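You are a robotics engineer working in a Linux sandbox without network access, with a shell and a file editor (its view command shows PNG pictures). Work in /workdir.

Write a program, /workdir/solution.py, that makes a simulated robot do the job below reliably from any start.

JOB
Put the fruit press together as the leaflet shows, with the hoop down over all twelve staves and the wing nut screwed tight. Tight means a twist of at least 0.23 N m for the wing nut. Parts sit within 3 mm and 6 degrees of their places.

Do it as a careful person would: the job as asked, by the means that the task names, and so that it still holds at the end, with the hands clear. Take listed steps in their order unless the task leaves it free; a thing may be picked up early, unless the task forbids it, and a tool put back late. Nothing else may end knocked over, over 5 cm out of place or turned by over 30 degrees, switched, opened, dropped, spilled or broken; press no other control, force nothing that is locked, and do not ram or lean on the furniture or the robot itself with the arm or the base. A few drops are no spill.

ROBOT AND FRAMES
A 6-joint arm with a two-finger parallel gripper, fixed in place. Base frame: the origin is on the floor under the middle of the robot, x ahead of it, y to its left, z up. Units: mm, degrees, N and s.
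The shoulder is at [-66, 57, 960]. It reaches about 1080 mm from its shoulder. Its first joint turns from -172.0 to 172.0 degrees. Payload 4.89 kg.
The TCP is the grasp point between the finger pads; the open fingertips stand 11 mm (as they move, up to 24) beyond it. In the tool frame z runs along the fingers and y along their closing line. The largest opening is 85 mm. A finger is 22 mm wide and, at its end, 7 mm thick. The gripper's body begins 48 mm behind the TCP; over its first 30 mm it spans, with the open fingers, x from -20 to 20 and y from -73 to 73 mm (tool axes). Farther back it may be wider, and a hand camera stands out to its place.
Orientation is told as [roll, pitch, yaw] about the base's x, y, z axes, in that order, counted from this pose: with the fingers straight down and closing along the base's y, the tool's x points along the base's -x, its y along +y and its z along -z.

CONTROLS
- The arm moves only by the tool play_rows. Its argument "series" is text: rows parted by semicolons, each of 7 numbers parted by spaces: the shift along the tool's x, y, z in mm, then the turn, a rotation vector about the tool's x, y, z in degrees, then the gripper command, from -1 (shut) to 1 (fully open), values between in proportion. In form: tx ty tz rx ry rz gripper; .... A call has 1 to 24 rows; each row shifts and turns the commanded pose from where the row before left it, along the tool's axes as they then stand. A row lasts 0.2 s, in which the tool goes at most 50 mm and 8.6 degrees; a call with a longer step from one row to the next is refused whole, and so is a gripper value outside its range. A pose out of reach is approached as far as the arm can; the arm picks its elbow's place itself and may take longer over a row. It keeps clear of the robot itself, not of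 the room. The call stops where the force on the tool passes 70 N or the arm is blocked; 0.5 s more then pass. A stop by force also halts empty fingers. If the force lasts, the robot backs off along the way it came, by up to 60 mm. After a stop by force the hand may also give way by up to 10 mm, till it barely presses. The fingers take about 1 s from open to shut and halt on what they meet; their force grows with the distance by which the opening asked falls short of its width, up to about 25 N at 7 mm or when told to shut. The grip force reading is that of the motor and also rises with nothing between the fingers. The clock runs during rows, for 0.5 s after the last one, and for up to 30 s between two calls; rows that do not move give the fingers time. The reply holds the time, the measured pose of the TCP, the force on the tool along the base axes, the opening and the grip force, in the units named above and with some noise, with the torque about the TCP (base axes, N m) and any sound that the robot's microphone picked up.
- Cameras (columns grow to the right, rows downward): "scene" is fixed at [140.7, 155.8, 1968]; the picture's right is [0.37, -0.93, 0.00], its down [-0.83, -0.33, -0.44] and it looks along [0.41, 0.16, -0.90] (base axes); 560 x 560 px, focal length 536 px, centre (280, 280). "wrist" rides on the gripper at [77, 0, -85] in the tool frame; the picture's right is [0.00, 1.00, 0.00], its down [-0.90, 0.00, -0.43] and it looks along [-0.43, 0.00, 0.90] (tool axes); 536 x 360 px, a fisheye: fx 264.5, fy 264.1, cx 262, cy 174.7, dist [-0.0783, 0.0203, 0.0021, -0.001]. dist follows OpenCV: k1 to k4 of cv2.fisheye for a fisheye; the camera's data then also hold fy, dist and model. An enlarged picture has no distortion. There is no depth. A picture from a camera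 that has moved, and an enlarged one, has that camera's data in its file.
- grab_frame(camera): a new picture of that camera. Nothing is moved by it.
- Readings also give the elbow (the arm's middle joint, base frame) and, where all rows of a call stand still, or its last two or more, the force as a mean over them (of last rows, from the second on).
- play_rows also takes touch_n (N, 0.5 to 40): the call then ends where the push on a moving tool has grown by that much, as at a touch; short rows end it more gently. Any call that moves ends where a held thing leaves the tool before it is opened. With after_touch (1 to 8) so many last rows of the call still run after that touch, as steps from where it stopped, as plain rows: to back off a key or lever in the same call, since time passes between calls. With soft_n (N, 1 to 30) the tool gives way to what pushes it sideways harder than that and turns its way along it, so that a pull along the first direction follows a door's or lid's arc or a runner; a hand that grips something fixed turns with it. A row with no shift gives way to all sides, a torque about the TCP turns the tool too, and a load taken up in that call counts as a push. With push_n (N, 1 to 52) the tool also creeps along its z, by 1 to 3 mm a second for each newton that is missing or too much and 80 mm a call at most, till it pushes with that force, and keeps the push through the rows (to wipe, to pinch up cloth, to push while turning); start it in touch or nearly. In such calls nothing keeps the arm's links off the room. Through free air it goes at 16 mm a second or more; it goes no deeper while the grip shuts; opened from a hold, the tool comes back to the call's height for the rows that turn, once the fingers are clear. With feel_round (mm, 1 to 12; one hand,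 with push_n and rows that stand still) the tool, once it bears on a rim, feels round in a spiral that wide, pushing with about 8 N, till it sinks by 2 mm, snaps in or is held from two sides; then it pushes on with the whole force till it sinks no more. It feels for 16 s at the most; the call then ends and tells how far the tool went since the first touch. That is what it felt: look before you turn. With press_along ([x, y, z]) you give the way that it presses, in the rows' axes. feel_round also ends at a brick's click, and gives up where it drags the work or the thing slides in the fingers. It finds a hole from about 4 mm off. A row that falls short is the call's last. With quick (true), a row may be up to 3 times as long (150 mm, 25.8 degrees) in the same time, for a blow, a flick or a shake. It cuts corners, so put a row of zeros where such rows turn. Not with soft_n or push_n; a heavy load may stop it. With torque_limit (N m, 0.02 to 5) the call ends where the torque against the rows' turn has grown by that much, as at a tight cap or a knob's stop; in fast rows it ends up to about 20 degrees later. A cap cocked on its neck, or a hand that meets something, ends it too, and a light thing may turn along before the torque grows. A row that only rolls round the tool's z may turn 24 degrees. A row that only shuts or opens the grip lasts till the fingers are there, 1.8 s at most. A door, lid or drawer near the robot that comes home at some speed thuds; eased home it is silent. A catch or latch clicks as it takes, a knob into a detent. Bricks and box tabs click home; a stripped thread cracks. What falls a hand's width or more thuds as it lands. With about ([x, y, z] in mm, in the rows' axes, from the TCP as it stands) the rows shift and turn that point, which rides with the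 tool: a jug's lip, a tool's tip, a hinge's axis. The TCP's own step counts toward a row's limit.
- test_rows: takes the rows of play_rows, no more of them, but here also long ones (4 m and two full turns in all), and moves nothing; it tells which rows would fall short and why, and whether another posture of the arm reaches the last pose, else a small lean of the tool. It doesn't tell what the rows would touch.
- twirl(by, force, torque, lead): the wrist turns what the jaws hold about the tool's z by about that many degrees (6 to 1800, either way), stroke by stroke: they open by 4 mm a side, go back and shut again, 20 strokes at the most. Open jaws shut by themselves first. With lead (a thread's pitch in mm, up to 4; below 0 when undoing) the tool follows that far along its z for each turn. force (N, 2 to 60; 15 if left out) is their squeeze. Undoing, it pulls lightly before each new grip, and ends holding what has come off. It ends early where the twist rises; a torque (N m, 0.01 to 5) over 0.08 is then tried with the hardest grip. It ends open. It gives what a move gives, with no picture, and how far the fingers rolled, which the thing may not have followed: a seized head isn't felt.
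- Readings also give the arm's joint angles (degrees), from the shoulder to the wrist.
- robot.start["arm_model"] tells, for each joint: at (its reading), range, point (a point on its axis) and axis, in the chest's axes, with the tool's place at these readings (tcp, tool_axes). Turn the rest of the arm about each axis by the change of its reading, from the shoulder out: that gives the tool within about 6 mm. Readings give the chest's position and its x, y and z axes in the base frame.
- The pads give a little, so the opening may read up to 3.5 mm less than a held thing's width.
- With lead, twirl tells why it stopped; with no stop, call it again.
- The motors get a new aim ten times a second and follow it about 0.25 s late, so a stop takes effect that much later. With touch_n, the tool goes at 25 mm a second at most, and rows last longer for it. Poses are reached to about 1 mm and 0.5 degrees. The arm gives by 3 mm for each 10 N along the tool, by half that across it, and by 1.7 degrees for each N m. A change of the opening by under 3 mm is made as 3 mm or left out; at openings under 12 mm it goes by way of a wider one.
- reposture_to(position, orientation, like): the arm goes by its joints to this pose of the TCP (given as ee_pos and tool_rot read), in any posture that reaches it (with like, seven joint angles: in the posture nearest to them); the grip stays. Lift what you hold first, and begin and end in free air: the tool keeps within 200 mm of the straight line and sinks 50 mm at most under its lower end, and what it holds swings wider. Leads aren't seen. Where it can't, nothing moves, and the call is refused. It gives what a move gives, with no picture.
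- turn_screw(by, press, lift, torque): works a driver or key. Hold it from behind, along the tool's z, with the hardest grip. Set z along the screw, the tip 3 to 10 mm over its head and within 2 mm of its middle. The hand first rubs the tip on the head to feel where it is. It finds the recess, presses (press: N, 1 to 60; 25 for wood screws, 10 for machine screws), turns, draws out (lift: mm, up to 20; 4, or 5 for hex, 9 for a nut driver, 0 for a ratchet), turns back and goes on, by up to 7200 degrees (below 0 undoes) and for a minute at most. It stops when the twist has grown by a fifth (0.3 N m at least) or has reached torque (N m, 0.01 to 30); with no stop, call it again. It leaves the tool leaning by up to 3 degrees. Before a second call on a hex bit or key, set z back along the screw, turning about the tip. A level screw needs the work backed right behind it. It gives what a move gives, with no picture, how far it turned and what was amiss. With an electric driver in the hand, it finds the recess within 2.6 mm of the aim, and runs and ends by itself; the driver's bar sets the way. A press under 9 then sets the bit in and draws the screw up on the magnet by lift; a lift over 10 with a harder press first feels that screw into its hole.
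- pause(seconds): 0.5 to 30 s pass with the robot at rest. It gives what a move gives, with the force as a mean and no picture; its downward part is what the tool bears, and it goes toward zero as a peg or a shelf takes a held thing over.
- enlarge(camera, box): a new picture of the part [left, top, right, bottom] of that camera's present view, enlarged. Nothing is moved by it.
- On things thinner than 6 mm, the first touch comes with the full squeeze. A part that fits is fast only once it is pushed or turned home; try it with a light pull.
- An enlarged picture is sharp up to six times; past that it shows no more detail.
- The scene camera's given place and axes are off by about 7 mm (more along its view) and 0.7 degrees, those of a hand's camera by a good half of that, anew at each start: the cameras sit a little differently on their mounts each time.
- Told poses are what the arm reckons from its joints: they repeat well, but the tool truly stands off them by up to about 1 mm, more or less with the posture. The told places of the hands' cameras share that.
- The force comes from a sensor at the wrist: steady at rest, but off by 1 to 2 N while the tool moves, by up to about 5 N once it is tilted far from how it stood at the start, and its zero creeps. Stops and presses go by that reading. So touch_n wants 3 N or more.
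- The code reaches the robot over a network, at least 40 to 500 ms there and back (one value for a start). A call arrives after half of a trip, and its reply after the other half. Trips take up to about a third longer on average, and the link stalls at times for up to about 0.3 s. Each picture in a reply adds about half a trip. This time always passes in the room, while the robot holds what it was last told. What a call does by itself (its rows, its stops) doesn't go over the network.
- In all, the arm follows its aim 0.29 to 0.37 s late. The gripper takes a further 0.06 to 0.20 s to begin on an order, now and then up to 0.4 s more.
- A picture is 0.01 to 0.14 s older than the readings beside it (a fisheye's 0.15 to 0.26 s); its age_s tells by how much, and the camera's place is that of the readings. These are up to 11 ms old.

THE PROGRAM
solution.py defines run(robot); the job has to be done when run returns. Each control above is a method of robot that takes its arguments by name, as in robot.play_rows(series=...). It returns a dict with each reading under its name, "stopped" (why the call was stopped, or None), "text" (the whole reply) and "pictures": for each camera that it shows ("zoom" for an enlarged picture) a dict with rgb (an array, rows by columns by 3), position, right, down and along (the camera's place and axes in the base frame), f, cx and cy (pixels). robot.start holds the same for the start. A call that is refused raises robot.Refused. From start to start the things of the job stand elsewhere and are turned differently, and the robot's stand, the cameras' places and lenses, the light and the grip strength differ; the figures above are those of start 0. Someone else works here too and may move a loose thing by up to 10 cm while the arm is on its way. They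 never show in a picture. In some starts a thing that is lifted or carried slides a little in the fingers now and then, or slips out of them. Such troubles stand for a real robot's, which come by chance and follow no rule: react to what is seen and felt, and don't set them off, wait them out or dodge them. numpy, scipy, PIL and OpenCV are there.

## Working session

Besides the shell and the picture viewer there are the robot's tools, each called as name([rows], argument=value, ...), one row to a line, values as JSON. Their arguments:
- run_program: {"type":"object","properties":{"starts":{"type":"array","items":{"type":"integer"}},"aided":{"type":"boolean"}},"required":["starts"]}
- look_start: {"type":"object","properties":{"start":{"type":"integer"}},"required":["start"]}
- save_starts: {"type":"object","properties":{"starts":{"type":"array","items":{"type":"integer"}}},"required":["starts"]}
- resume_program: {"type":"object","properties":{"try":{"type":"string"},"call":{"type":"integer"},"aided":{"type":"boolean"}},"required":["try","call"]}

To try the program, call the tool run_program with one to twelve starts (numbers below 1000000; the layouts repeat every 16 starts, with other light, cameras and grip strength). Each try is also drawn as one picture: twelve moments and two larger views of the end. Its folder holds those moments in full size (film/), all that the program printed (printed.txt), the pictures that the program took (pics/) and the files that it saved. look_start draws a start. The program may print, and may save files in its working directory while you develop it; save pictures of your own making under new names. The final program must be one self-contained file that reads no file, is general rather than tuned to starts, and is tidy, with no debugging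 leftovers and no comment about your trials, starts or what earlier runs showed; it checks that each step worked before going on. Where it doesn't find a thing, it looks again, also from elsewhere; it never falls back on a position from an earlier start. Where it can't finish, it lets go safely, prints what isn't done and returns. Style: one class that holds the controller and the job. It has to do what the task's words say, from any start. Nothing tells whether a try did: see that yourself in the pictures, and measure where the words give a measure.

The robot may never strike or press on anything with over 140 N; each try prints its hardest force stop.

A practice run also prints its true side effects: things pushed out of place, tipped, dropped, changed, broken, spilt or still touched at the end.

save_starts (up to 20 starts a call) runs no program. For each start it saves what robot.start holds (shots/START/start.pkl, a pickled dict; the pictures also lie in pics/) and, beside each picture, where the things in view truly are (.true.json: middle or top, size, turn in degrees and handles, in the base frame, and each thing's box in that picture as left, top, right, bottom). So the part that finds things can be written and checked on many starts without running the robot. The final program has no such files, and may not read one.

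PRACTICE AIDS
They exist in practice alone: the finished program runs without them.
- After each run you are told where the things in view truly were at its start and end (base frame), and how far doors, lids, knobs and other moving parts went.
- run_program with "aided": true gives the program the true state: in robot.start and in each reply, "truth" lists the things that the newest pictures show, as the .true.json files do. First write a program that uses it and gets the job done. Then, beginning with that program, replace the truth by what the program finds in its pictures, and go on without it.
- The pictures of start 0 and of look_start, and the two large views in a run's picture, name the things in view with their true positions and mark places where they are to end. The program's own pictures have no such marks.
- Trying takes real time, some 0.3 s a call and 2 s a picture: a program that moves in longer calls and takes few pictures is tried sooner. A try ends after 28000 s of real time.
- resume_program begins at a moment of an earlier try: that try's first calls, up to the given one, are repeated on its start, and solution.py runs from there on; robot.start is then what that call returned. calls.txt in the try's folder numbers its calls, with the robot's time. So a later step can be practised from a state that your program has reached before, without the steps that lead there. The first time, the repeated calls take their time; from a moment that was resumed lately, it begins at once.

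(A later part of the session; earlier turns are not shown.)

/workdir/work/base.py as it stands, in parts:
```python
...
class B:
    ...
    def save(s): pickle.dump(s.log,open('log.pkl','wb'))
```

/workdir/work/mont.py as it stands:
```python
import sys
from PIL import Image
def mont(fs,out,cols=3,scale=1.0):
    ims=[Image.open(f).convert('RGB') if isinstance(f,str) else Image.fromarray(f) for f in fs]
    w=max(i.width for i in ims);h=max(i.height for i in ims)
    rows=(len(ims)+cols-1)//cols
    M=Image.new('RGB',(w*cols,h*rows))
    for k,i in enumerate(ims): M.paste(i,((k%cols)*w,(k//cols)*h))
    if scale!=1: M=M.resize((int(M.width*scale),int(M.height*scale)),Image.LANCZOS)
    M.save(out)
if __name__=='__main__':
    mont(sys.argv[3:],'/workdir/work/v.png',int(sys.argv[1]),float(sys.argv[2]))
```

run_program(starts=[8], aided=true)

```text
start 8: the program ran to its end; ended at 182 s after 111 calls; force stops 0; side effects: none; picture: runs/004_start8/film.png
truly, at the start (base frame, mm): fruit press pan middle [549.0, 296.0, 1008.0], turned -94.0 degrees; beech stave middle [465.0, 662.0, 962.0], turned -90.0 degrees; beech stave middle [465.0, 605.0, 962.0], turned -90.0 degrees; beech stave middle [465.0, 548.0, 962.0], turned -90.0 degrees; beech stave middle [525.0, 662.0, 962.0], turned -90.0 degrees; beech stave middle [525.0, 605.0, 962.0], turned -90.0 degrees; beech stave middle [525.0, 548.0, 962.0], turned -90.0 degrees; beech stave middle [585.0, 662.0, 962.0], turned -90.0 degrees; beech stave middle [585.0, 605.0, 962.0], turned -90.0 degrees; beech stave middle [585.0, 548.0, 962.0], turned -90.0 degrees; beech stave middle [645.0, 662.0, 962.0], turned -90.0 degrees; beech stave middle [645.0, 605.0, 962.0], turned -90.0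 degrees; beech stave middle [645.0, 548.0, 962.0], turned -90.0 degrees; strainer disc middle [467.0, 93.0, 919.0], turned -90.0 degrees; pressing ram middle [437.0, -73.0, 955.0], turned 137.0 degrees; basket hoop middle [623.0, -21.0, 924.0], turned -90.0 degrees
truly, at the end (base frame, mm): fruit press pan middle [549.0, 296.0, 1008.0], turned -94.0 degrees; beech stave middle [465.0, 662.0, 962.0], turned -90.0 degrees; beech stave middle [465.0, 605.0, 962.0], turned -90.0 degrees; beech stave middle [465.0, 548.0, 962.0], turned -90.0 degrees; beech stave middle [525.0, 662.0, 962.0], turned -90.0 degrees; beech stave middle [525.0, 605.0, 962.0], turned -90.0 degrees; beech stave middle [525.0, 548.0, 962.0], turned -90.0 degrees; beech stave middle [585.0, 662.0, 962.0], turned -90.0 degrees; beech stave middle [585.0, 605.0, 962.0], turned -90.0 degrees; beech stave middle [585.0, 548.0, 962.0], turned -90.0 degrees; beech stave middle [645.0, 662.0, 962.0], turned -90.0 degrees; beech stave middle [645.0, 605.0, 962.0], turned -90.0 degrees; beech stave middle [645.0, 548.0, 962.0], turned -90.0 degrees; strainer disc middle [467.0, 93.0, 919.0], turned -90.0 degrees; pressing ram middle [437.0, -73.0, 955.0], turned 137.0 degrees; basket hoop middle [623.0, -21.0, 924.0], turned -90.0 degrees
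-0.9  0.8] [-0.3 -0.1 -0.3] F [-0.5, -0.4, -0.4] w 85.1 0.0 j [-14.0, 20.2, 0.0, 55.5, 66.1, 92.6, -13.4] None t 136.8 1.7s
move [ 659.2  -21.  1085.7] err [-1.3 -1.5  1.4] [-0.3 -0.2 -0.3] F [0.1, 0.1, 0.3] w 85.1 0.1 j [-14.0, 18.5, 0.0, 74.5, 83.6, 92.6, -13.4] None t 138.9 1.3s
move [ 659.2  -21.  1200. ] err [-1.5 -1.2  1.6] [-0.3 -0.3 -0.3] F [-0.2, -0.4, -0.4] w 85.1 0.0 j [-14.0, 20.1, 0.0, 55.5, 66.3, 92.6, -13.4] None t 141.1 1.0s
move [ 623.   -57.2 1200. ] err [-1.8 -1.5  1. ] [-0.1  0.  -0.3] F [0.0, 0.2, 0.5] w 85.1 0.1 j [-23.7, 9.2, 0.0, 70.9, 76.2, 81.0, 66.3] None t 144.5 1.9s
move [ 623.   -57.2 1085.7] err [-0.9 -1.4  1.7] [-0.2  0.  -0.2] F [-0.1, 0.4, 1.0] w 85.1 0.1 j [-23.7, 8.9, 0.0, 88.0, 92.9, 81.0, 66.2] None t 146.6 1.4s
move [ 623.   -57.2 1200. ] err [-1.5 -1.   1.4] [-0.2 -0.1 -0.2] F [0.0, -0.3, 0.1] w 85.1 0.0 j [-23.6, 9.2, 0.0, 71.0, 76.3, 81.0, 66.3] None t 148.9 1.1s
move [ 623.    67.8 1200. ] err [-0.4 -1.4  1.6] [-0.1 -0.2 -0.5] F [0.8, -2.0, -0.8] w 85.1 0.1 j [7.1, 12.8, 0.0, 72.2, 79.8, 124.7, 99.3] None t 151.1 1.3s
move [ 623.    67.8 1063.9] err [-0.5 -2.   1. ] [-0.  -0.1 -0.5] F [1.3, -1.9, -0.4] w 85.1 0.0 j [7.0, 14.4, 0.0, 90.3, 99.5, 124.6, 99.2] None t 153.3 1.3s
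move [ 623.    67.8 1200. ] err [-0.5 -1.4  1.3] [ 0.1 -0.1 -0.5] F [1.1, -1.8, -1.1] w 85.1 0.0 j [7.1, 12.8, 0.0, 72.1, 79.8, 124.5, 99.2] None t 155.7 1.2s
move [ 591.4  -75.7 1200. ] err [-1.7 -1.   1.7] [-0.1 -0.4 -0.5] F [-0.1, 0.6, 0.9] w 85.1 0.1 j [-34.5, -0.6, 0.0, 85.0, 82.9, 64.9, -94.4] None t 160.6 2.8s
move [ 591.4  -75.7 1077.2] err [-2.1 -1.1  1. ] [-0.1 -0.4 -0.6] F [-0.1, 0.0, 1.6] w 85.1 0.0 j [-34.5, 0.4, 0.0, 102.1, 101.0, 64.9, -94.3] None t 162.6 1.1s
move [ 591.4  -75.7 1200. ] err [-2.  -1.3  1.8] [-0.2 -0.4 -0.6] F [-0.1, 0.5, 0.9] w 85.1 0.1 j [-34.5, -0.7, 0.0, 85.0, 82.9, 65.0, -94.3] None t 164.8 1.0s
move [ 400.  300. 1220.] err [ 1.4  1.5 -0.1] [-0.2 -0.2 -0.4] F [0.0, -0.8, 0.0] w 85.1 0.1 j [22.3, -1.6, 0.0, 78.4, 67.6, 86.4, 22.4] None t 168.3 1.9s
move [ 400.  600. 1200.] err [ 3.9  0.5 -1.2] [-0.2 -0.2 -0.3] F [0.0, -0.6, -0.2] w 85.1 0.0 j [46.5, 33.4, 0.0, 36.6, 63.0, 83.0, 46.4] None t 172.2 1.7s
move [ 550.  550. 1200.] err [ 2.7 -1.7 -1.9] [ 0.1 -0.3 -0.3] F [-0.2, 0.1, -0.1] w 85.1 0.1 j [35.7, 52.6, 0.0, 1.1, 45.9, 84.2, 35.6] None t 175.9 1.5s
move [ 400.    0. 1220.] err [-1.4  1.4  0.9] [-0.3 -0.1 -0.4] F [-0.1, 0.0, 0.2] w 85.1 0.1 j [-20.3, -16.4, 0.0, 90.4, 64.8, 93.6, -19.5] None t 181.1 2.3s
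```

```bash
cd /workdir && d=$(ls -d runs/* | tail -1); grep -v None $d/printed.txt | head -40; cat > work/show.py <<'EOF'
import sys,pickle,glob
sys.path.insert(0,'/workdir/work')
from mont import mont
d=sys.argv[1]
if d=='last': d=sorted(glob.glob('/workdir/runs/*'))[-1]
L=pickle.load(open(d+'/log.pkl','rb'))
if len(sys.argv)==2: print([(i,l['tag']) for i,l in enumerate(L)])
else: mont([L[int(i)]['pic']['rgb'] for i in sys.argv[4:]],'/workdir/work/v.png',int(sys.argv[2]),float(sys.argv[3]))
EOF
python3 work/show.py last; python3 work/show.py last 3 1 12 14 21 22 25 29
```

```text
[(0, 'pan'), (1, 'pan'), (2, 'tip'), (3, 'pan'), (4, 'pan'), (5, 'tip'), (6, 'pan'), (7, 'pan'), (8, 'tip'), (9, 'pan'), (10, 'pan'), (11, 'tip'), (12, 'pan'), (13, 'pan'), (14, 'tip'), (15, 'pan'), (16, 'pan'), (17, 'tip'), (18, 'pan'), (19, 'pan'), (20, 'tip'), (21, 'sock'), (22, 'sock'), (23, 'strainer'), (24, 'strainer'), (25, 'strainer'), (26, 'strainer'), (27, 'ram'), (28, 'ram'), (29, 'ram'), (30, 'ram'), (31, 'hoop'), (32, 'hoop'), (33, 'hoop'), (34, 'hoop'), (35, 'survey'), (36, 'survey'), (37, 'survey'), (38, 'survey'), (39, 'survey'), (40, 'survey'), (41, 'survey'), (42, 'survey')]
```

View /workdir/work/v.png

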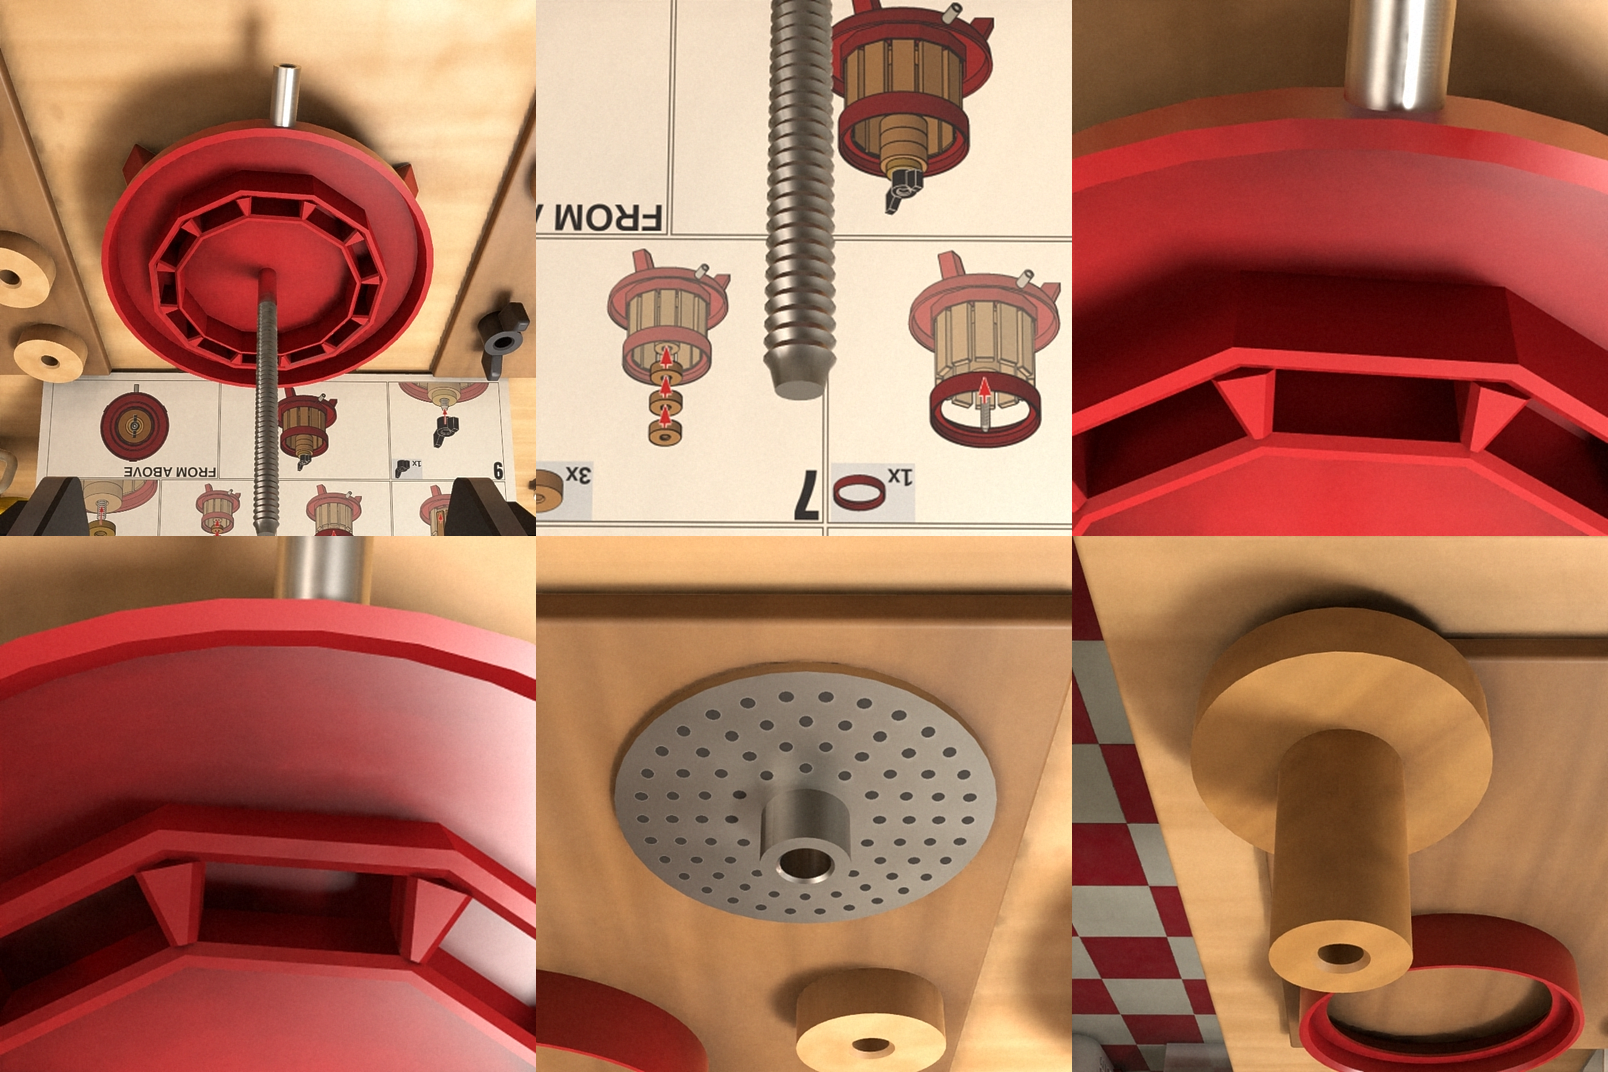

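```bash
cd /workdir
cat > work/ba.py <<'EOF'
# generic feature bundle adjustment to calibrate mount (dev only)
import sys,pickle,numpy as np,cv2
from scipy.spatial.transform import Rotation as Rot
from scipy.optimize import least_squares
def camA(pic,m):
    A=np.c_[pic['right'],pic['down'],pic['along']]
    return pic['position']+A@m[:3],A@Rot.from_rotvec(np.radians(m[3:6])).as_matrix()
def proj(pic,m,P):
    c,A=camA(pic,m); d=(np.atleast_2d(P)-c)@A
    return d[:,:2]/d[:,2:]*pic['f']+[pic['cx'],pic['cy']]
def ray(pic,m,uv):
    c,A=camA(pic,m); uv=np.atleast_2d(uv)
    d=np.c_[(uv-[pic['cx'],pic['cy']])/pic['f'],np.ones(len(uv))]@A.T
    return c,d/np.linalg.norm(d,axis=1)[:,None]
def rect(pic,m,c,z,half,res):
    g=np.arange(-half,half,res); X,Y=np.meshgrid(c[0]-g,c[1]-g,indexing='ij')
    uv=proj(pic,m,np.c_[X.ravel(),Y.ravel(),np.full(X.size,z)]).astype(np.float32)
    return cv2.remap(pic['rgb'],uv[:,0].reshape(X.shape),uv[:,1].reshape(X.shape),cv2.INTER_CUBIC)
def tri(obs,m):
    M=np.zeros((3,3));b=np.zeros(3)
    for pic,uv in obs:
        c,d=ray(pic,m,uv); Q=np.eye(3)-np.outer(d[0],d[0]); M+=Q; b+=Q@c
    return np.linalg.solve(M,b)
EOF
python3 - <<'EOF'
import sys; sys.path.insert(0,'work')
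from ba import *
from mont import mont
L=pickle.load(open('runs/004_start8/log.pkl','rb'))
mont([rect(L[i]['pic'],np.zeros(6),[560,296],950,120,0.45) for i in (0,3,6,9,12,15)],'work/v.png',3)
for l in L[:21:3]:
    p=l['pic']; print(l['R'].T@(p['position']-l['p']), np.round(l['R'].T@np.c_[p['right'],p['down'],p['along']],4).ravel(),p['f'],p['cx'],p['cy'],l['box'])
EOF
```

```text
[ 76.03553622  -0.2        -83.77474101] [ 3.000e-04 -9.030e-01 -4.295e-01  1.000e+00  0.000e+00  8.000e-04
 -7.000e-04 -4.295e-01  9.030e-01] 488.8 267.8 410.0 [np.float64(152.07236350141892), np.float64(11.149073028584269), np.float64(372.28126417793516), np.float64(231.3579737051005)]
[ 75.98754548   0.20611581 -83.69343134] [-6.000e-04 -9.030e-01 -4.297e-01  1.000e+00 -8.000e-04  4.000e-04
 -7.000e-04 -4.297e-01  9.030e-01] 487.5 267.8 412.6 [np.float64(152.11494342762728), np.float64(10.353586944735042), np.float64(372.5418097790042), np.float64(230.78045329611194)]
[ 76.88104521  -0.56805101 -83.20818593] [-6.000e-04 -9.024e-01 -4.308e-01  1.000e+00 -9.000e-04  6.000e-04
 -8.000e-04 -4.308e-01  9.024e-01] 488.8 270.7 409.3 [np.float64(151.22249260896888), np.float64(11.884887162710228), np.float64(371.3605550724378), np.float64(232.02294962617913)]
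[ 76.98935356   0.11772757 -83.50685947] [ 1.000e-04 -9.028e-01 -4.300e-01  1.000e+00 -1.000e-04  2.000e-04
 -4.000e-04 -4.300e-01  9.028e-01] 484.9 272.3 411.4 [np.float64(150.9513003822497), np.float64(10.739823590098027), np.float64(371.5413952916146), np.float64(231.3299184994629)]
[ 76.62126073  -0.60850887 -83.48480174] [-2.000e-04 -9.028e-01 -4.300e-01  1.000e+00  1.000e-04 -8.000e-04
  8.000e-04 -4.301e-01  9.028e-01] 524.8 266.3 375.8 [np.float64(155.39524199890252), np.float64(28.340991792947435), np.float64(370.249416880206), np.float64(243.19516667425097)]
[ 76.44161045   0.10308435 -83.42325554] [-5.0000e-04 -9.0270e-01 -4.3040e-01  1.0001e+00 -7.0000e-04  0.0000e+00
 -2.0000e-04 -4.3030e-01  9.0270e-01] 525.1 263.4 376.0 [np.float64(156.08091439877387), np.float64(28.280593191926698), np.float64(371.433545866792), np.float64(243.6332246599448)]
[ 77.47153491  -0.33235036 -83.71565458] [-1.000e-04 -9.027e-01 -4.303e-01  1.000e+00  1.000e-04 -4.000e-04
  4.000e-04 -4.303e-01  9.027e-01] 526.2 269.2 373.2 [np.float64(154.5440555874223), np.float64(29.547141245020754), np.float64(369.3149700701916), np.float64(244.31805572779004)]
```

View /workdir/work/v.png

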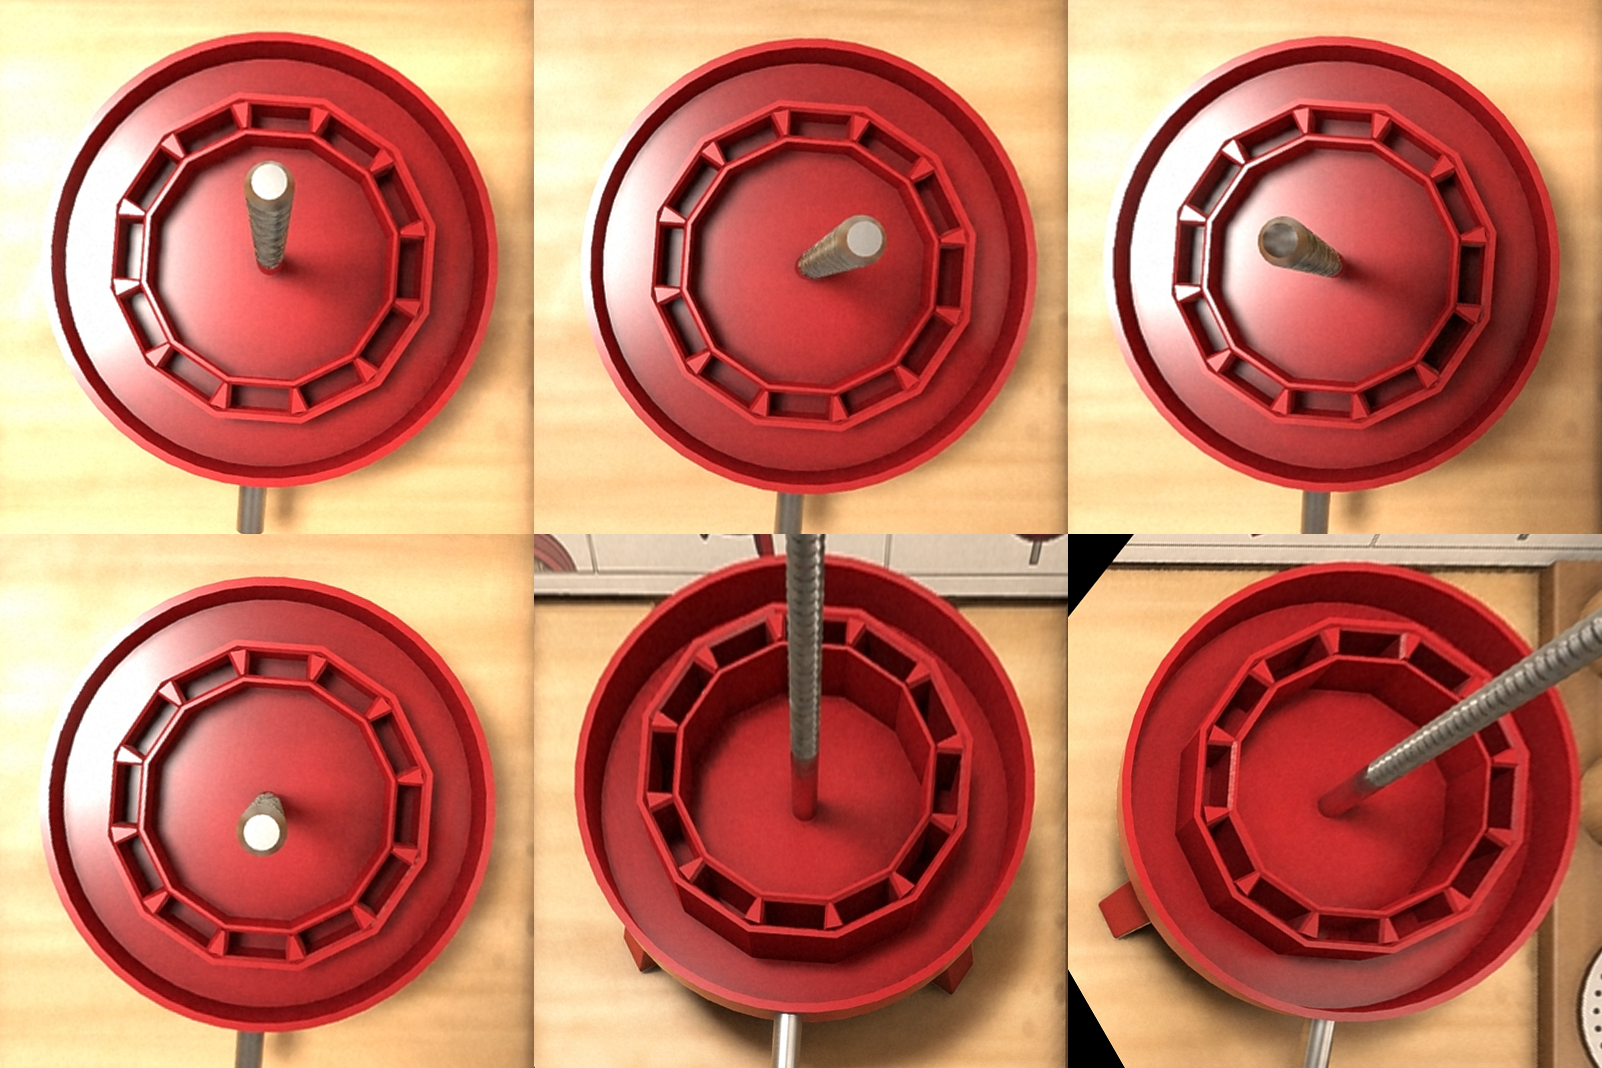

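```bash
cd /workdir && cat > work/fit.py <<'EOF'
import sys; sys.path.insert(0,'/workdir/work')
from ba import *
def prep(pic):
    if 'img' not in pic: pic['img']=cv2.GaussianBlur(np.sqrt(pic['rgb'].astype(np.float32))*16,(0,0),0.8)
    return pic['img']
def search(pic,uv,n,reach):
    img=prep(pic); s=np.arange(-np.ceil(reach)-1,np.ceil(reach)+1.01,0.5)
    t=np.c_[-n[:,1],n[:,0]]
    prof=0
    for k in (-2,0,2):
        q=(uv+k*t)[:,None,:]+s[None,:,None]*n[:,None,:]
        prof=prof+cv2.remap(img,q[...,0].astype(np.float32),q[...,1].astype(np.float32),cv2.INTER_LINEAR,borderMode=cv2.BORDER_REPLICATE)/3
    g=np.linalg.norm(prof[:,2:]-prof[:,:-2],axis=2); s=s[1:-1]
    pk=(g[:,1:-1]>=g[:,:-2])&(g[:,1:-1]>g[:,2:])
    sc=np.where(pk,g[:,1:-1]*np.exp(-0.5*(s[1:-1]/reach)**2*2),0)
    i=sc.argmax(1)+1; r=np.arange(len(i))
    a,b,c=g[r,i-1],g[r,i],g[r,i+1]
    off=s[i]+0.25*(a-c)/np.minimum(a-2*b+c,-1e-6)
    H,W=img.shape[:2]
    ok=(sc.max(1)>2)&(uv[:,0]>3)&(uv[:,1]>3)&(uv[:,0]<W-4)&(uv[:,1]<H-4)
    return off,ok,b
def circle(c,r,z,n=72):
    a=np.arange(n)*2*np.pi/n; u=np.c_[np.cos(a),np.sin(a),0*a]
    return np.array([c[0],c[1],z])+r*u,np.c_[-u[:,1],u[:,0],0*a],u
def poly(c,yaw,ap,z,ts=(-9,-4.5,0,4.5,9)):
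    a=np.repeat(np.radians(yaw+30*np.arange(12)),len(ts)); t=np.tile(ts,12)
    u=np.c_[np.cos(a),np.sin(a),0*a]; T=np.c_[-u[:,1],u[:,0],0*a]
    return np.array([c[0],c[1],z])+ap*u+t[:,None]*T,T,u
def fit(pics,model,x,free,reaches,prior=None,verbose=True):
    """x[:6] = mount; model(x,cam)->P,T,mask"""
    x=np.array(x,float); free=list(free)
    for reach in reaches:
        obs=[]
        for pic in pics:
            c,_=camA(pic,x); P,T,mask=model(x,c)
            uv=proj(pic,x,P); t=proj(pic,x,P+T)-uv; t/=np.linalg.norm(t,axis=1)[:,None]+1e-9; n=np.c_[-t[:,1],t[:,0]]
            mm=np.median(np.linalg.norm(P-c,axis=1))/pic['f']
            off,ok,g=search(pic,uv,n,max(1.2,reach/mm)); ok&=mask
            obs.append((pic,c,ok,(uv+off[:,None]*n)[ok],n[ok],mm))
        def res(v):
            y=x.copy(); y[free]=v
            out=[((proj(pic,y,model(y,c)[0][ok])-q)*n).sum(1)*mm for pic,c,ok,q,n,mm in obs]
            return np.concatenate(out+([prior(y)] if prior else []))
        r=least_squares(res,x[free],loss='cauchy',f_scale=max(.15,reach/4),max_nfev=15)
        x[free]=r.x
        if verbose: print(reach,len(r.fun),round(float(np.median(abs(r.fun))),3),np.round(x,2).tolist())
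    return x
def draw(pic,model,x,sc=1):
    im=cv2.resize(pic['rgb'],None,fx=sc,fy=sc,interpolation=cv2.INTER_CUBIC); c,_=camA(pic,x); P,T,mask=model(x,c)
    for u in proj(pic,x,P)[mask]:
        u=(u+.5)*sc-.5
        if abs(u).max()<1e4: cv2.circle(im,(int(round(u[0]*16)),int(round(u[1]*16))),12,(0,255,0),-1,cv2.LINE_AA,4)
    return im
def cat(parts):
    return [np.concatenate([p[i] for p in parts]) for i in range(3)]
EOF
cat > work/m1.py <<'EOF'
from fit import *
from mont import mont
L=pickle.load(open('runs/004_start8/log.pkl','rb'))
pics=[L[i]['pic'] for i in range(0,21,3)]
def m1(x,c):
    P,T,u=circle(x[6:8],x[9],x[10]); 
    out=[(P,T,(c-P)[:,0]*u[:,0]+(c-P)[:,1]*u[:,1]<0)]
    P,T,u=circle(x[6:8],x[11],x[10]); out.append((P,T,np.ones(len(P),bool)))
    return cat(out)
def m0(x,c):
    P,T,u=circle(x[6:8],102,x[10]); 
    return P,T,((c-P)*u).sum(1)<0
x=[0]*6+[560,295,-4,102,950,98]
x=fit(pics,m0,x,[0,1,2,3,4,5,6,7,10],[6,4,2],prior=lambda y:y[:6]*[.05,.05,.05,.5,.5,.5])
x=fit(pics,m1,x,[0,1,2,3,4,5,6,7,9,10,11],[1.5,1,.7],prior=lambda y:y[:6]*[.05,.05,.05,.5,.5,.5])
def m2(x,c):
    out=[m1(x,c)]
    for ap in x[13:17]:
        P,T,u=poly(x[6:8],x[8],ap,x[12]); out.append((P,T,np.ones(len(P),bool)))
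    return cat(out)
x=np.r_[x,x[10]+1,71,69,56,54]
x=fit(pics+[L[i]['pic'] for i in range(1,21,3)],m2,x,range(17),[1.2,1,.7,.5,.5],prior=lambda y:y[:6]*[.05,.05,.05,.5,.5,.5])
np.save('work/x8.npy',x)
mont([draw(L[i]['pic'],m2,x) for i in (1,13,21,22)]+[rect(L[i]['pic'],x,x[6:8]+[-62,4],x[12],26.8,.1) for i in (21,22)],'work/v.png',3)
EOF
PYTHONPATH=work python3 work/m1.py
```

```text
Traceback (most recent call last):
  File "/workdir/work/m1.py", line 1, in <module>
    from fit import *
  File "/workdir/work/fit.py", line 2, in <module>
    from ba import *
  File "/workdir/work/ba.py", line 2, in <module>
    import sys,pickle,numpy as np,cv2
ModuleNotFoundError: No module named 'cv2'
```

View /workdir/work/v.png

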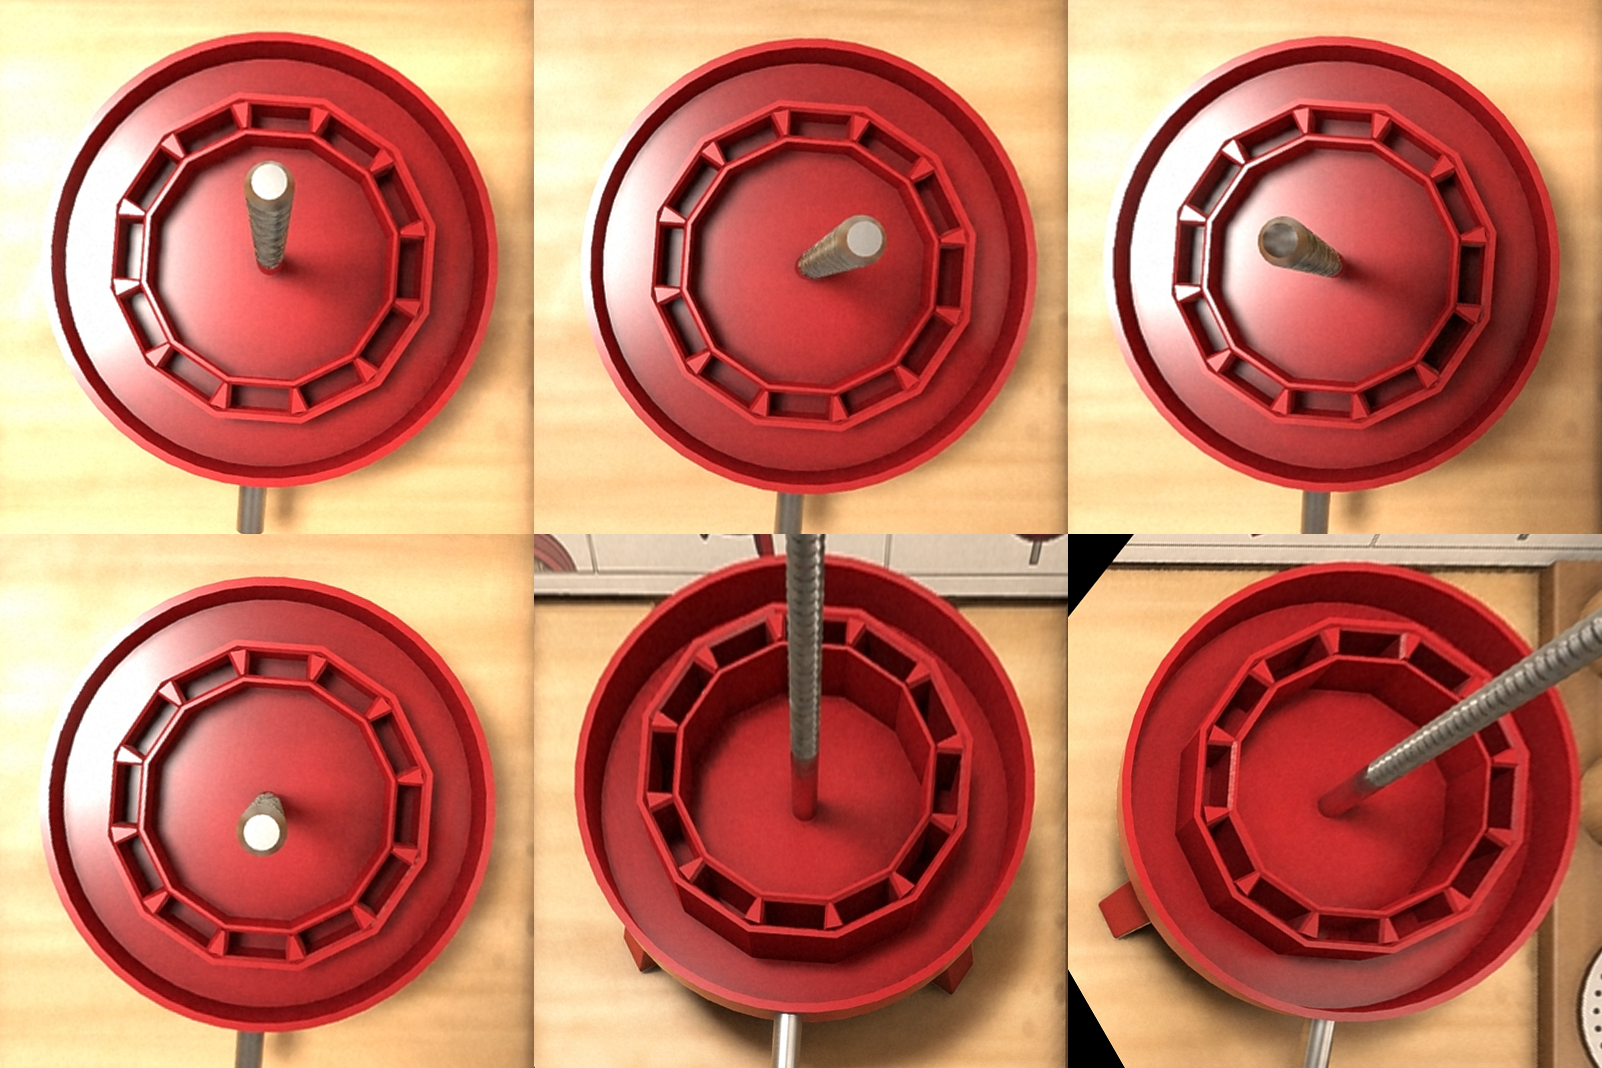

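```bash
cd /workdir && echo $PYTHONPATH; python3 work/m1.py
```

```text
6 437 0.619 [4.06, 14.54, -3.67, 2.16, -0.86, 0.76, 560.96, 294.34, -4.0, 102.0, 952.01, 98.0]
4 438 0.469 [12.82, 17.22, -3.79, 2.49, -2.55, 1.83, 561.14, 294.22, -4.0, 102.0, 952.42, 98.0]
2 425 0.41 [9.12, 15.72, -4.94, 2.23, -1.84, 1.43, 561.11, 294.46, -4.0, 102.0, 952.94, 98.0]
1.5 828 0.565 [6.98, 14.08, -5.51, 1.97, -1.41, 1.18, 561.14, 294.51, -4.0, 101.97, 953.14, 97.98]
1 692 0.414 [6.09, 23.57, -44.61, 1.93, -1.08, 0.89, 562.61, 294.59, -4.0, 114.08, 953.71, 109.58]
0.7 666 0.394 [3.05, 26.0, -52.94, 1.98, -0.49, 0.36, 562.94, 294.75, -4.0, 116.66, 953.85, 111.95]
1.2 3247 0.492 [3.79, 37.17, -97.14, 1.97, -0.52, 0.3, 564.66, 294.84, -4.24, 130.39, 954.61, 125.06, 955.97, 79.24, 77.11, 62.61, 60.47]
1 2941 0.462 [5.16, 45.48, -128.98, 2.0, -0.63, 0.26, 565.92, 294.87, -4.32, 140.29, 955.08, 134.54, 956.79, 85.24, 82.96, 67.44, 65.12]
0.7 2714 0.441 [5.23, 49.77, -143.71, 2.07, -0.61, 0.2, 566.48, 294.94, -4.5, 144.84, 955.38, 138.92, 957.27, 88.06, 85.67, 69.72, 67.33]
0.5 2618 0.433 [4.64, 52.76, -153.09, 2.13, -0.49, 0.07, 566.86, 295.03, -4.38, 147.75, 955.53, 141.7, 957.64, 89.87, 87.4, 71.16, 68.74]
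0.5 2599 0.427 [5.09, 51.19, -145.33, 2.17, -0.56, 0.12, 566.6, 295.01, -4.44, 145.36, 955.4, 139.36, 957.62, 88.42, 85.99, 70.05, 67.67]
```

```bash
cd /workdir && cat > work/m1.py <<'EOF'
from fit import *
from mont import mont
L=pickle.load(open('runs/004_start8/log.pkl','rb'))
pics=[L[i]['pic'] for i in range(0,21,3)]
def m1(x,c):
    P,T,u=circle(x[6:8],x[9],x[10]); 
    out=[(P,T,((c-P)*u).sum(1)<0)]
    P,T,u=circle(x[6:8],x[11],x[10]); out.append((P,T,np.ones(len(P),bool)))
    return cat(out)
def m0(x,c):
    P,T,u=circle(x[6:8],102,x[10]); 
    return P,T,((c-P)*u).sum(1)<0
def m2(x,c):
    out=[m1(x,c)]
    for ap in x[13:17]:
        P,T,u=poly(x[6:8],x[8],ap,x[12]); out.append((P,T,np.ones(len(P),bool)))
    return cat(out)
X=[]
for pic in pics:
    x=[0]*6+[560,295,-4,101.9,950,98]
    x=fit([pic],m0,x,[6,7,10],[6,4,2],verbose=False)
    x=fit([pic],m1,x,[6,7,10,11],[1.5,1,.7],verbose=False)
    x=np.r_[x,x[10]+1,71,69,56,54]
    x=fit([pic],m2,x,[6,7,8,10,11,12,13,14,15,16],[1.2,1,.7,.5],verbose=False)
    x=fit([pic],m2,x,[6,7,8,10,11,12,13,14,15,16],[.5])
    X.append(x)
x=X[4].copy()
mont([draw(L[i]['pic'],m2,X[i//3]) for i in (1,13,16)]+[rect(L[i]['pic'],x,x[6:8]+[-62,4],x[12],26.8,.1) for i in (21,22,1)],'work/v.png',3)
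EOF
python3 work/m1.py
```

```text
0.5 319 0.348 [0.0, 0.0, 0.0, 0.0, 0.0, 0.0, 562.6, 292.6, -4.44, 101.9, 945.23, 97.49, 941.12, 72.04, 69.61, 57.14, 55.57]
0.5 372 0.059 [0.0, 0.0, 0.0, 0.0, 0.0, 0.0, 560.33, 292.53, -4.21, 101.9, 951.94, 97.8, 959.64, 68.53, 66.72, 54.97, 53.2]
0.5 308 0.415 [0.0, 0.0, 0.0, 0.0, 0.0, 0.0, 560.72, 295.7, -4.27, 101.9, 944.9, 98.04, 953.4, 70.47, 67.59, 55.6, 52.17]
0.5 306 0.411 [0.0, 0.0, 0.0, 0.0, 0.0, 0.0, 559.58, 294.09, -4.34, 101.9, 945.18, 98.04, 970.52, 66.14, 64.52, 52.25, 49.89]
0.5 259 0.287 [0.0, 0.0, 0.0, 0.0, 0.0, 0.0, 567.97, 293.45, -5.13, 101.9, 947.82, 101.98, 947.79, 72.3, 69.65, 57.76, 54.72]
0.5 273 0.328 [0.0, 0.0, 0.0, 0.0, 0.0, 0.0, 566.68, 288.79, -4.08, 101.9, 948.83, 97.9, 949.94, 71.2, 69.67, 56.59, 55.1]
0.5 275 0.236 [0.0, 0.0, 0.0, 0.0, 0.0, 0.0, 564.47, 300.84, -4.4, 101.9, 946.94, 102.11, 944.84, 73.1, 70.97, 56.72, 55.53]
```

View /workdir/work/v.png

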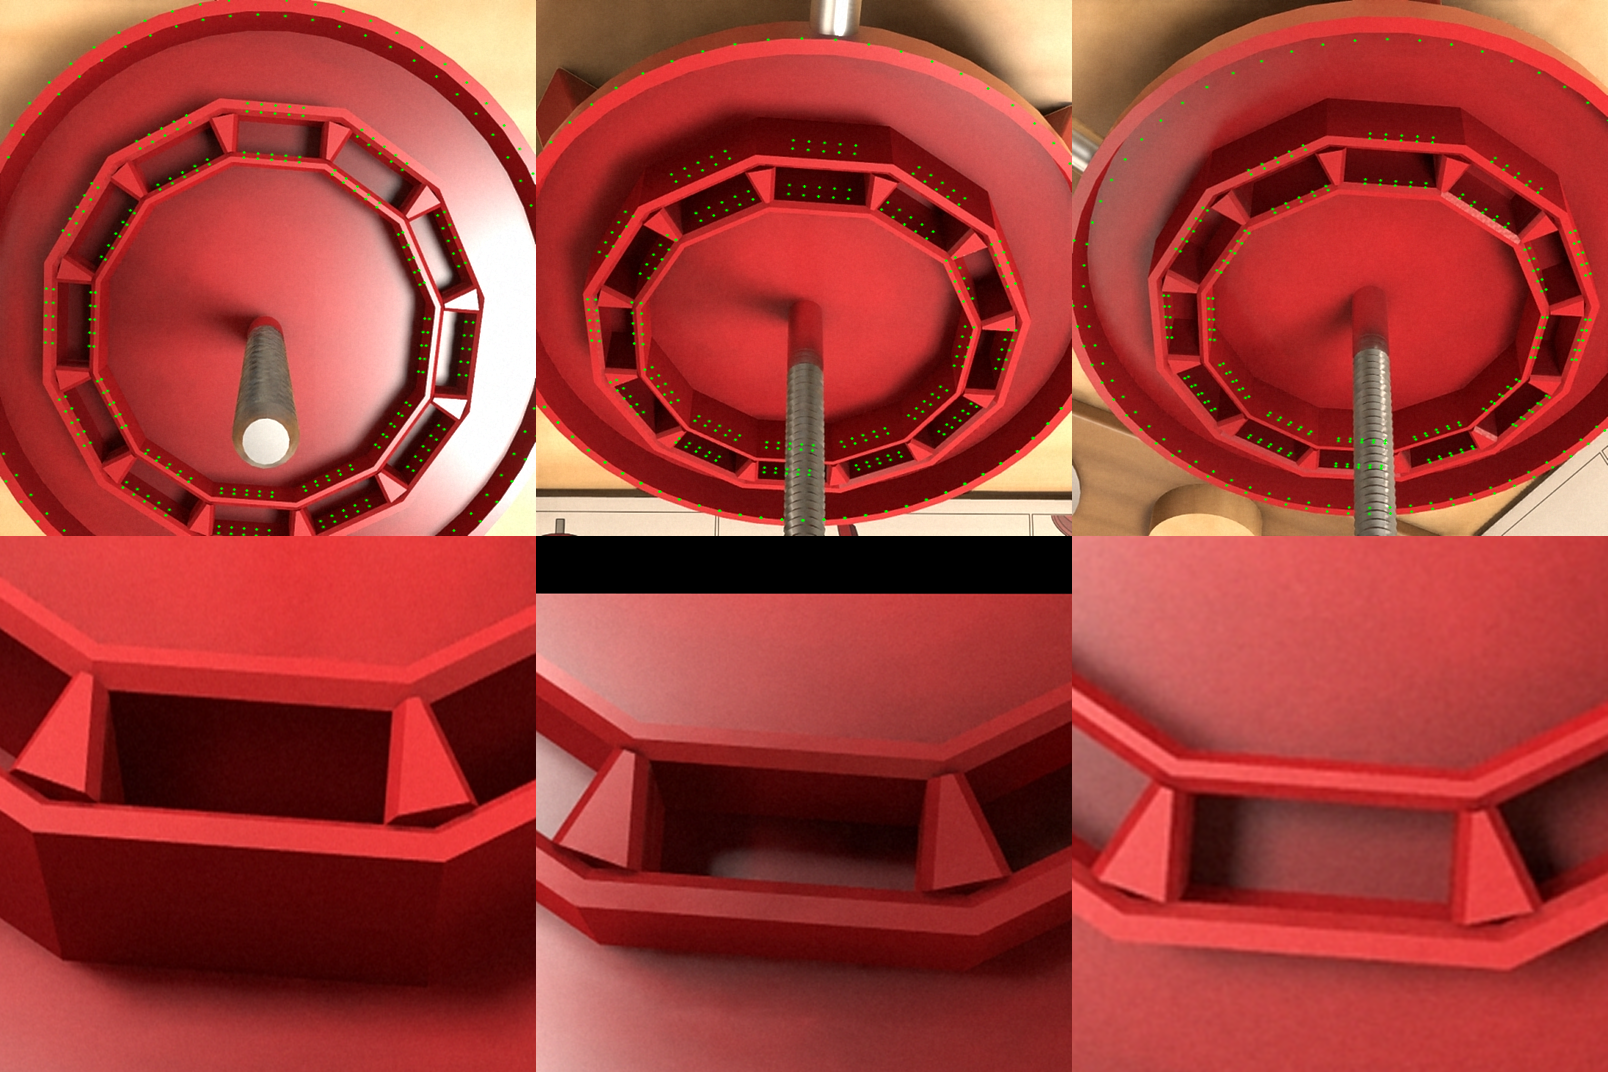

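```bash
cd /workdir && cat >> work/fit.py <<'EOF'
def grads(pic):
    if 'gx' not in pic:
        im=prep(pic); pic['gx']=cv2.Sobel(im,cv2.CV_32F,1,0)/8; pic['gy']=cv2.Sobel(im,cv2.CV_32F,0,1)/8
    return pic['gx'],pic['gy']
def score(pic,model,x):
    gx,gy=grads(pic); c,_=camA(pic,x); P,T,mask=model(x,c); P=P[mask];T=T[mask]
    uv=proj(pic,x,P); t=proj(pic,x,P+T)-uv; t/=np.linalg.norm(t,axis=1)[:,None]+1e-9
    u=uv.astype(np.float32)[None]
    a=cv2.remap(gx,u,None,cv2.INTER_LINEAR)[0]; b=cv2.remap(gy,u,None,cv2.INTER_LINEAR)[0]
    g=np.linalg.norm(-a*t[:,1:]+b*t[:,:1],axis=1)
    return (g/(g+4)).mean()
def shifts(pic,model,x,R):
    gx,gy=grads(pic); c,_=camA(pic,x); P,T,mask=model(x,c); P=P[mask];T=T[mask]
    uv=proj(pic,x,P); t=proj(pic,x,P+T)-uv; t/=np.linalg.norm(t,axis=1)[:,None]+1e-9
    G=np.pad(gx,((R,R),(R,R),(0,0)));H=np.pad(gy,((R,R),(R,R),(0,0))); acc=np.zeros((2*R+1,2*R+1))
    for (u,v),tt in zip(np.round(uv).astype(int),t):
        if 0<=u<536 and 0<=v<536:
            g=np.linalg.norm(-G[v:v+2*R+1,u:u+2*R+1]*tt[1]+H[v:v+2*R+1,u:u+2*R+1]*tt[0],axis=2); acc+=g/(g+4)
    i,j=np.unravel_index(acc.argmax(),acc.shape)
    return acc.max()/len(uv),np.array([j-R,i-R])
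def snap(pic,model,x,ix,zs,R=24):
    best=None
    for dz in zs:
        y=np.array(x,float); P0=y[ix].copy(); c,d=ray(pic,y,proj(pic,y,P0)); y[ix]=P0+d[0]*dz
        s,sh=shifts(pic,model,y,R)
        c,d=ray(pic,y,proj(pic,y,y[ix])+sh); y[ix]=c+d[0]*np.linalg.norm(y[ix]-c)
        if best is None or s>best[0]: best=(s,y)
    return best[1]
EOF
cat > work/m1.py <<'EOF'
from fit import *
from mont import mont
L=pickle.load(open('runs/004_start8/log.pkl','rb'))
pics=[L[i]['pic'] for i in range(0,21,3)]
def m1(x,c):
    P,T,u=circle(x[6:8],x[9],x[10]); 
    out=[(P,T,np.ones(len(P),bool))]
    P,T,u=circle(x[6:8],x[11],x[10]); out.append((P,T,np.ones(len(P),bool)))
    return cat(out)
def m2(x,c):
    out=[m1(x,c)]
    for ap in x[13:17]:
        P,T,u=poly(x[6:8],x[8],ap,x[10]+x[12]); out.append((P,T,np.ones(len(P),bool)))
    return cat(out)
X=[]
for pic in pics:
    x=np.array([0]*6+[560,295,-4.2,101.9,952,97.8,7,68.8,67,55.1,53.3])
    x=snap(pic,m2,x,[6,7,10],[-6,-3,0,3,6])
    x=fit([pic],m2,x,[6,7,8,10,11,12,13,14,15,16],[1,.7,.5],verbose=False)
    x=fit([pic],m2,x,[6,7,8,10,11,12,13,14,15,16],[.5])
    X.append(x)
X=np.array(X)
# mount from per-view positions
def res(v):
    out=[]
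    for pic,x in zip(pics,X):
        c,A=camA(pic,np.zeros(6)); q=(x[[6,7,10]]-c)@A; c,A=camA(pic,v); out.append(c+A@q-v[6:9])
    return np.r_[np.concatenate(out),v[:3]*.1,v[3:6]*1]
r=least_squares(res,[0]*6+[560,295,952]); print(np.round(r.x,2)); print(np.round(r.fun[:-6].reshape(-1,3),2))
pickle.dump((X,r.x),open('work/x8.pkl','wb'))
EOF
python3 work/m1.py
```

```text
0.5 369 0.066 [0.0, 0.0, 0.0, 0.0, 0.0, 0.0, 563.21, 294.72, -4.26, 101.9, 951.88, 97.82, 6.68, 68.73, 66.91, 55.25, 53.38]
0.5 374 0.058 [0.0, 0.0, 0.0, 0.0, 0.0, 0.0, 560.33, 292.53, -4.21, 101.9, 951.94, 97.79, 7.69, 68.54, 66.72, 54.96, 53.2]
0.5 369 0.059 [0.0, 0.0, 0.0, 0.0, 0.0, 0.0, 561.24, 297.37, -4.27, 101.9, 951.97, 97.79, 5.72, 68.89, 67.11, 55.31, 53.5]
0.5 373 0.064 [0.0, 0.0, 0.0, 0.0, 0.0, 0.0, 558.53, 295.77, -4.29, 101.9, 951.96, 97.81, 8.72, 68.29, 66.5, 54.77, 53.02]
0.5 358 0.13 [0.0, 0.0, 0.0, 0.0, 0.0, 0.0, 564.94, 294.4, -4.31, 101.9, 953.8, 97.8, 6.38, 68.23, 66.76, 55.24, 53.53]
0.5 370 0.186 [0.0, 0.0, 0.0, 0.0, 0.0, 0.0, 562.57, 291.27, -4.53, 101.9, 953.63, 97.83, 7.4, 68.9, 66.32, 54.14, 54.13]
0.5 361 0.134 [0.0, 0.0, 0.0, 0.0, 0.0, 0.0, 562.93, 298.04, -4.31, 101.9, 953.55, 97.78, 6.46, 68.45, 66.78, 55.29, 53.44]
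[ 1.1000e-01 -1.2600e+00 -3.9100e+00  2.0000e-02  4.0000e-02  2.0000e-02
  5.6084e+02  2.9494e+02  9.5525e+02]
[[-0.01  0.17  0.08]
 [-0.13 -0.03  0.1 ]
 [ 0.01  0.06  0.14]
 [-0.02  0.1   0.13]
 [ 0.19 -0.14 -0.01]
 [ 0.14 -0.09 -0.17]
 [-0.17 -0.06 -0.27]]
```

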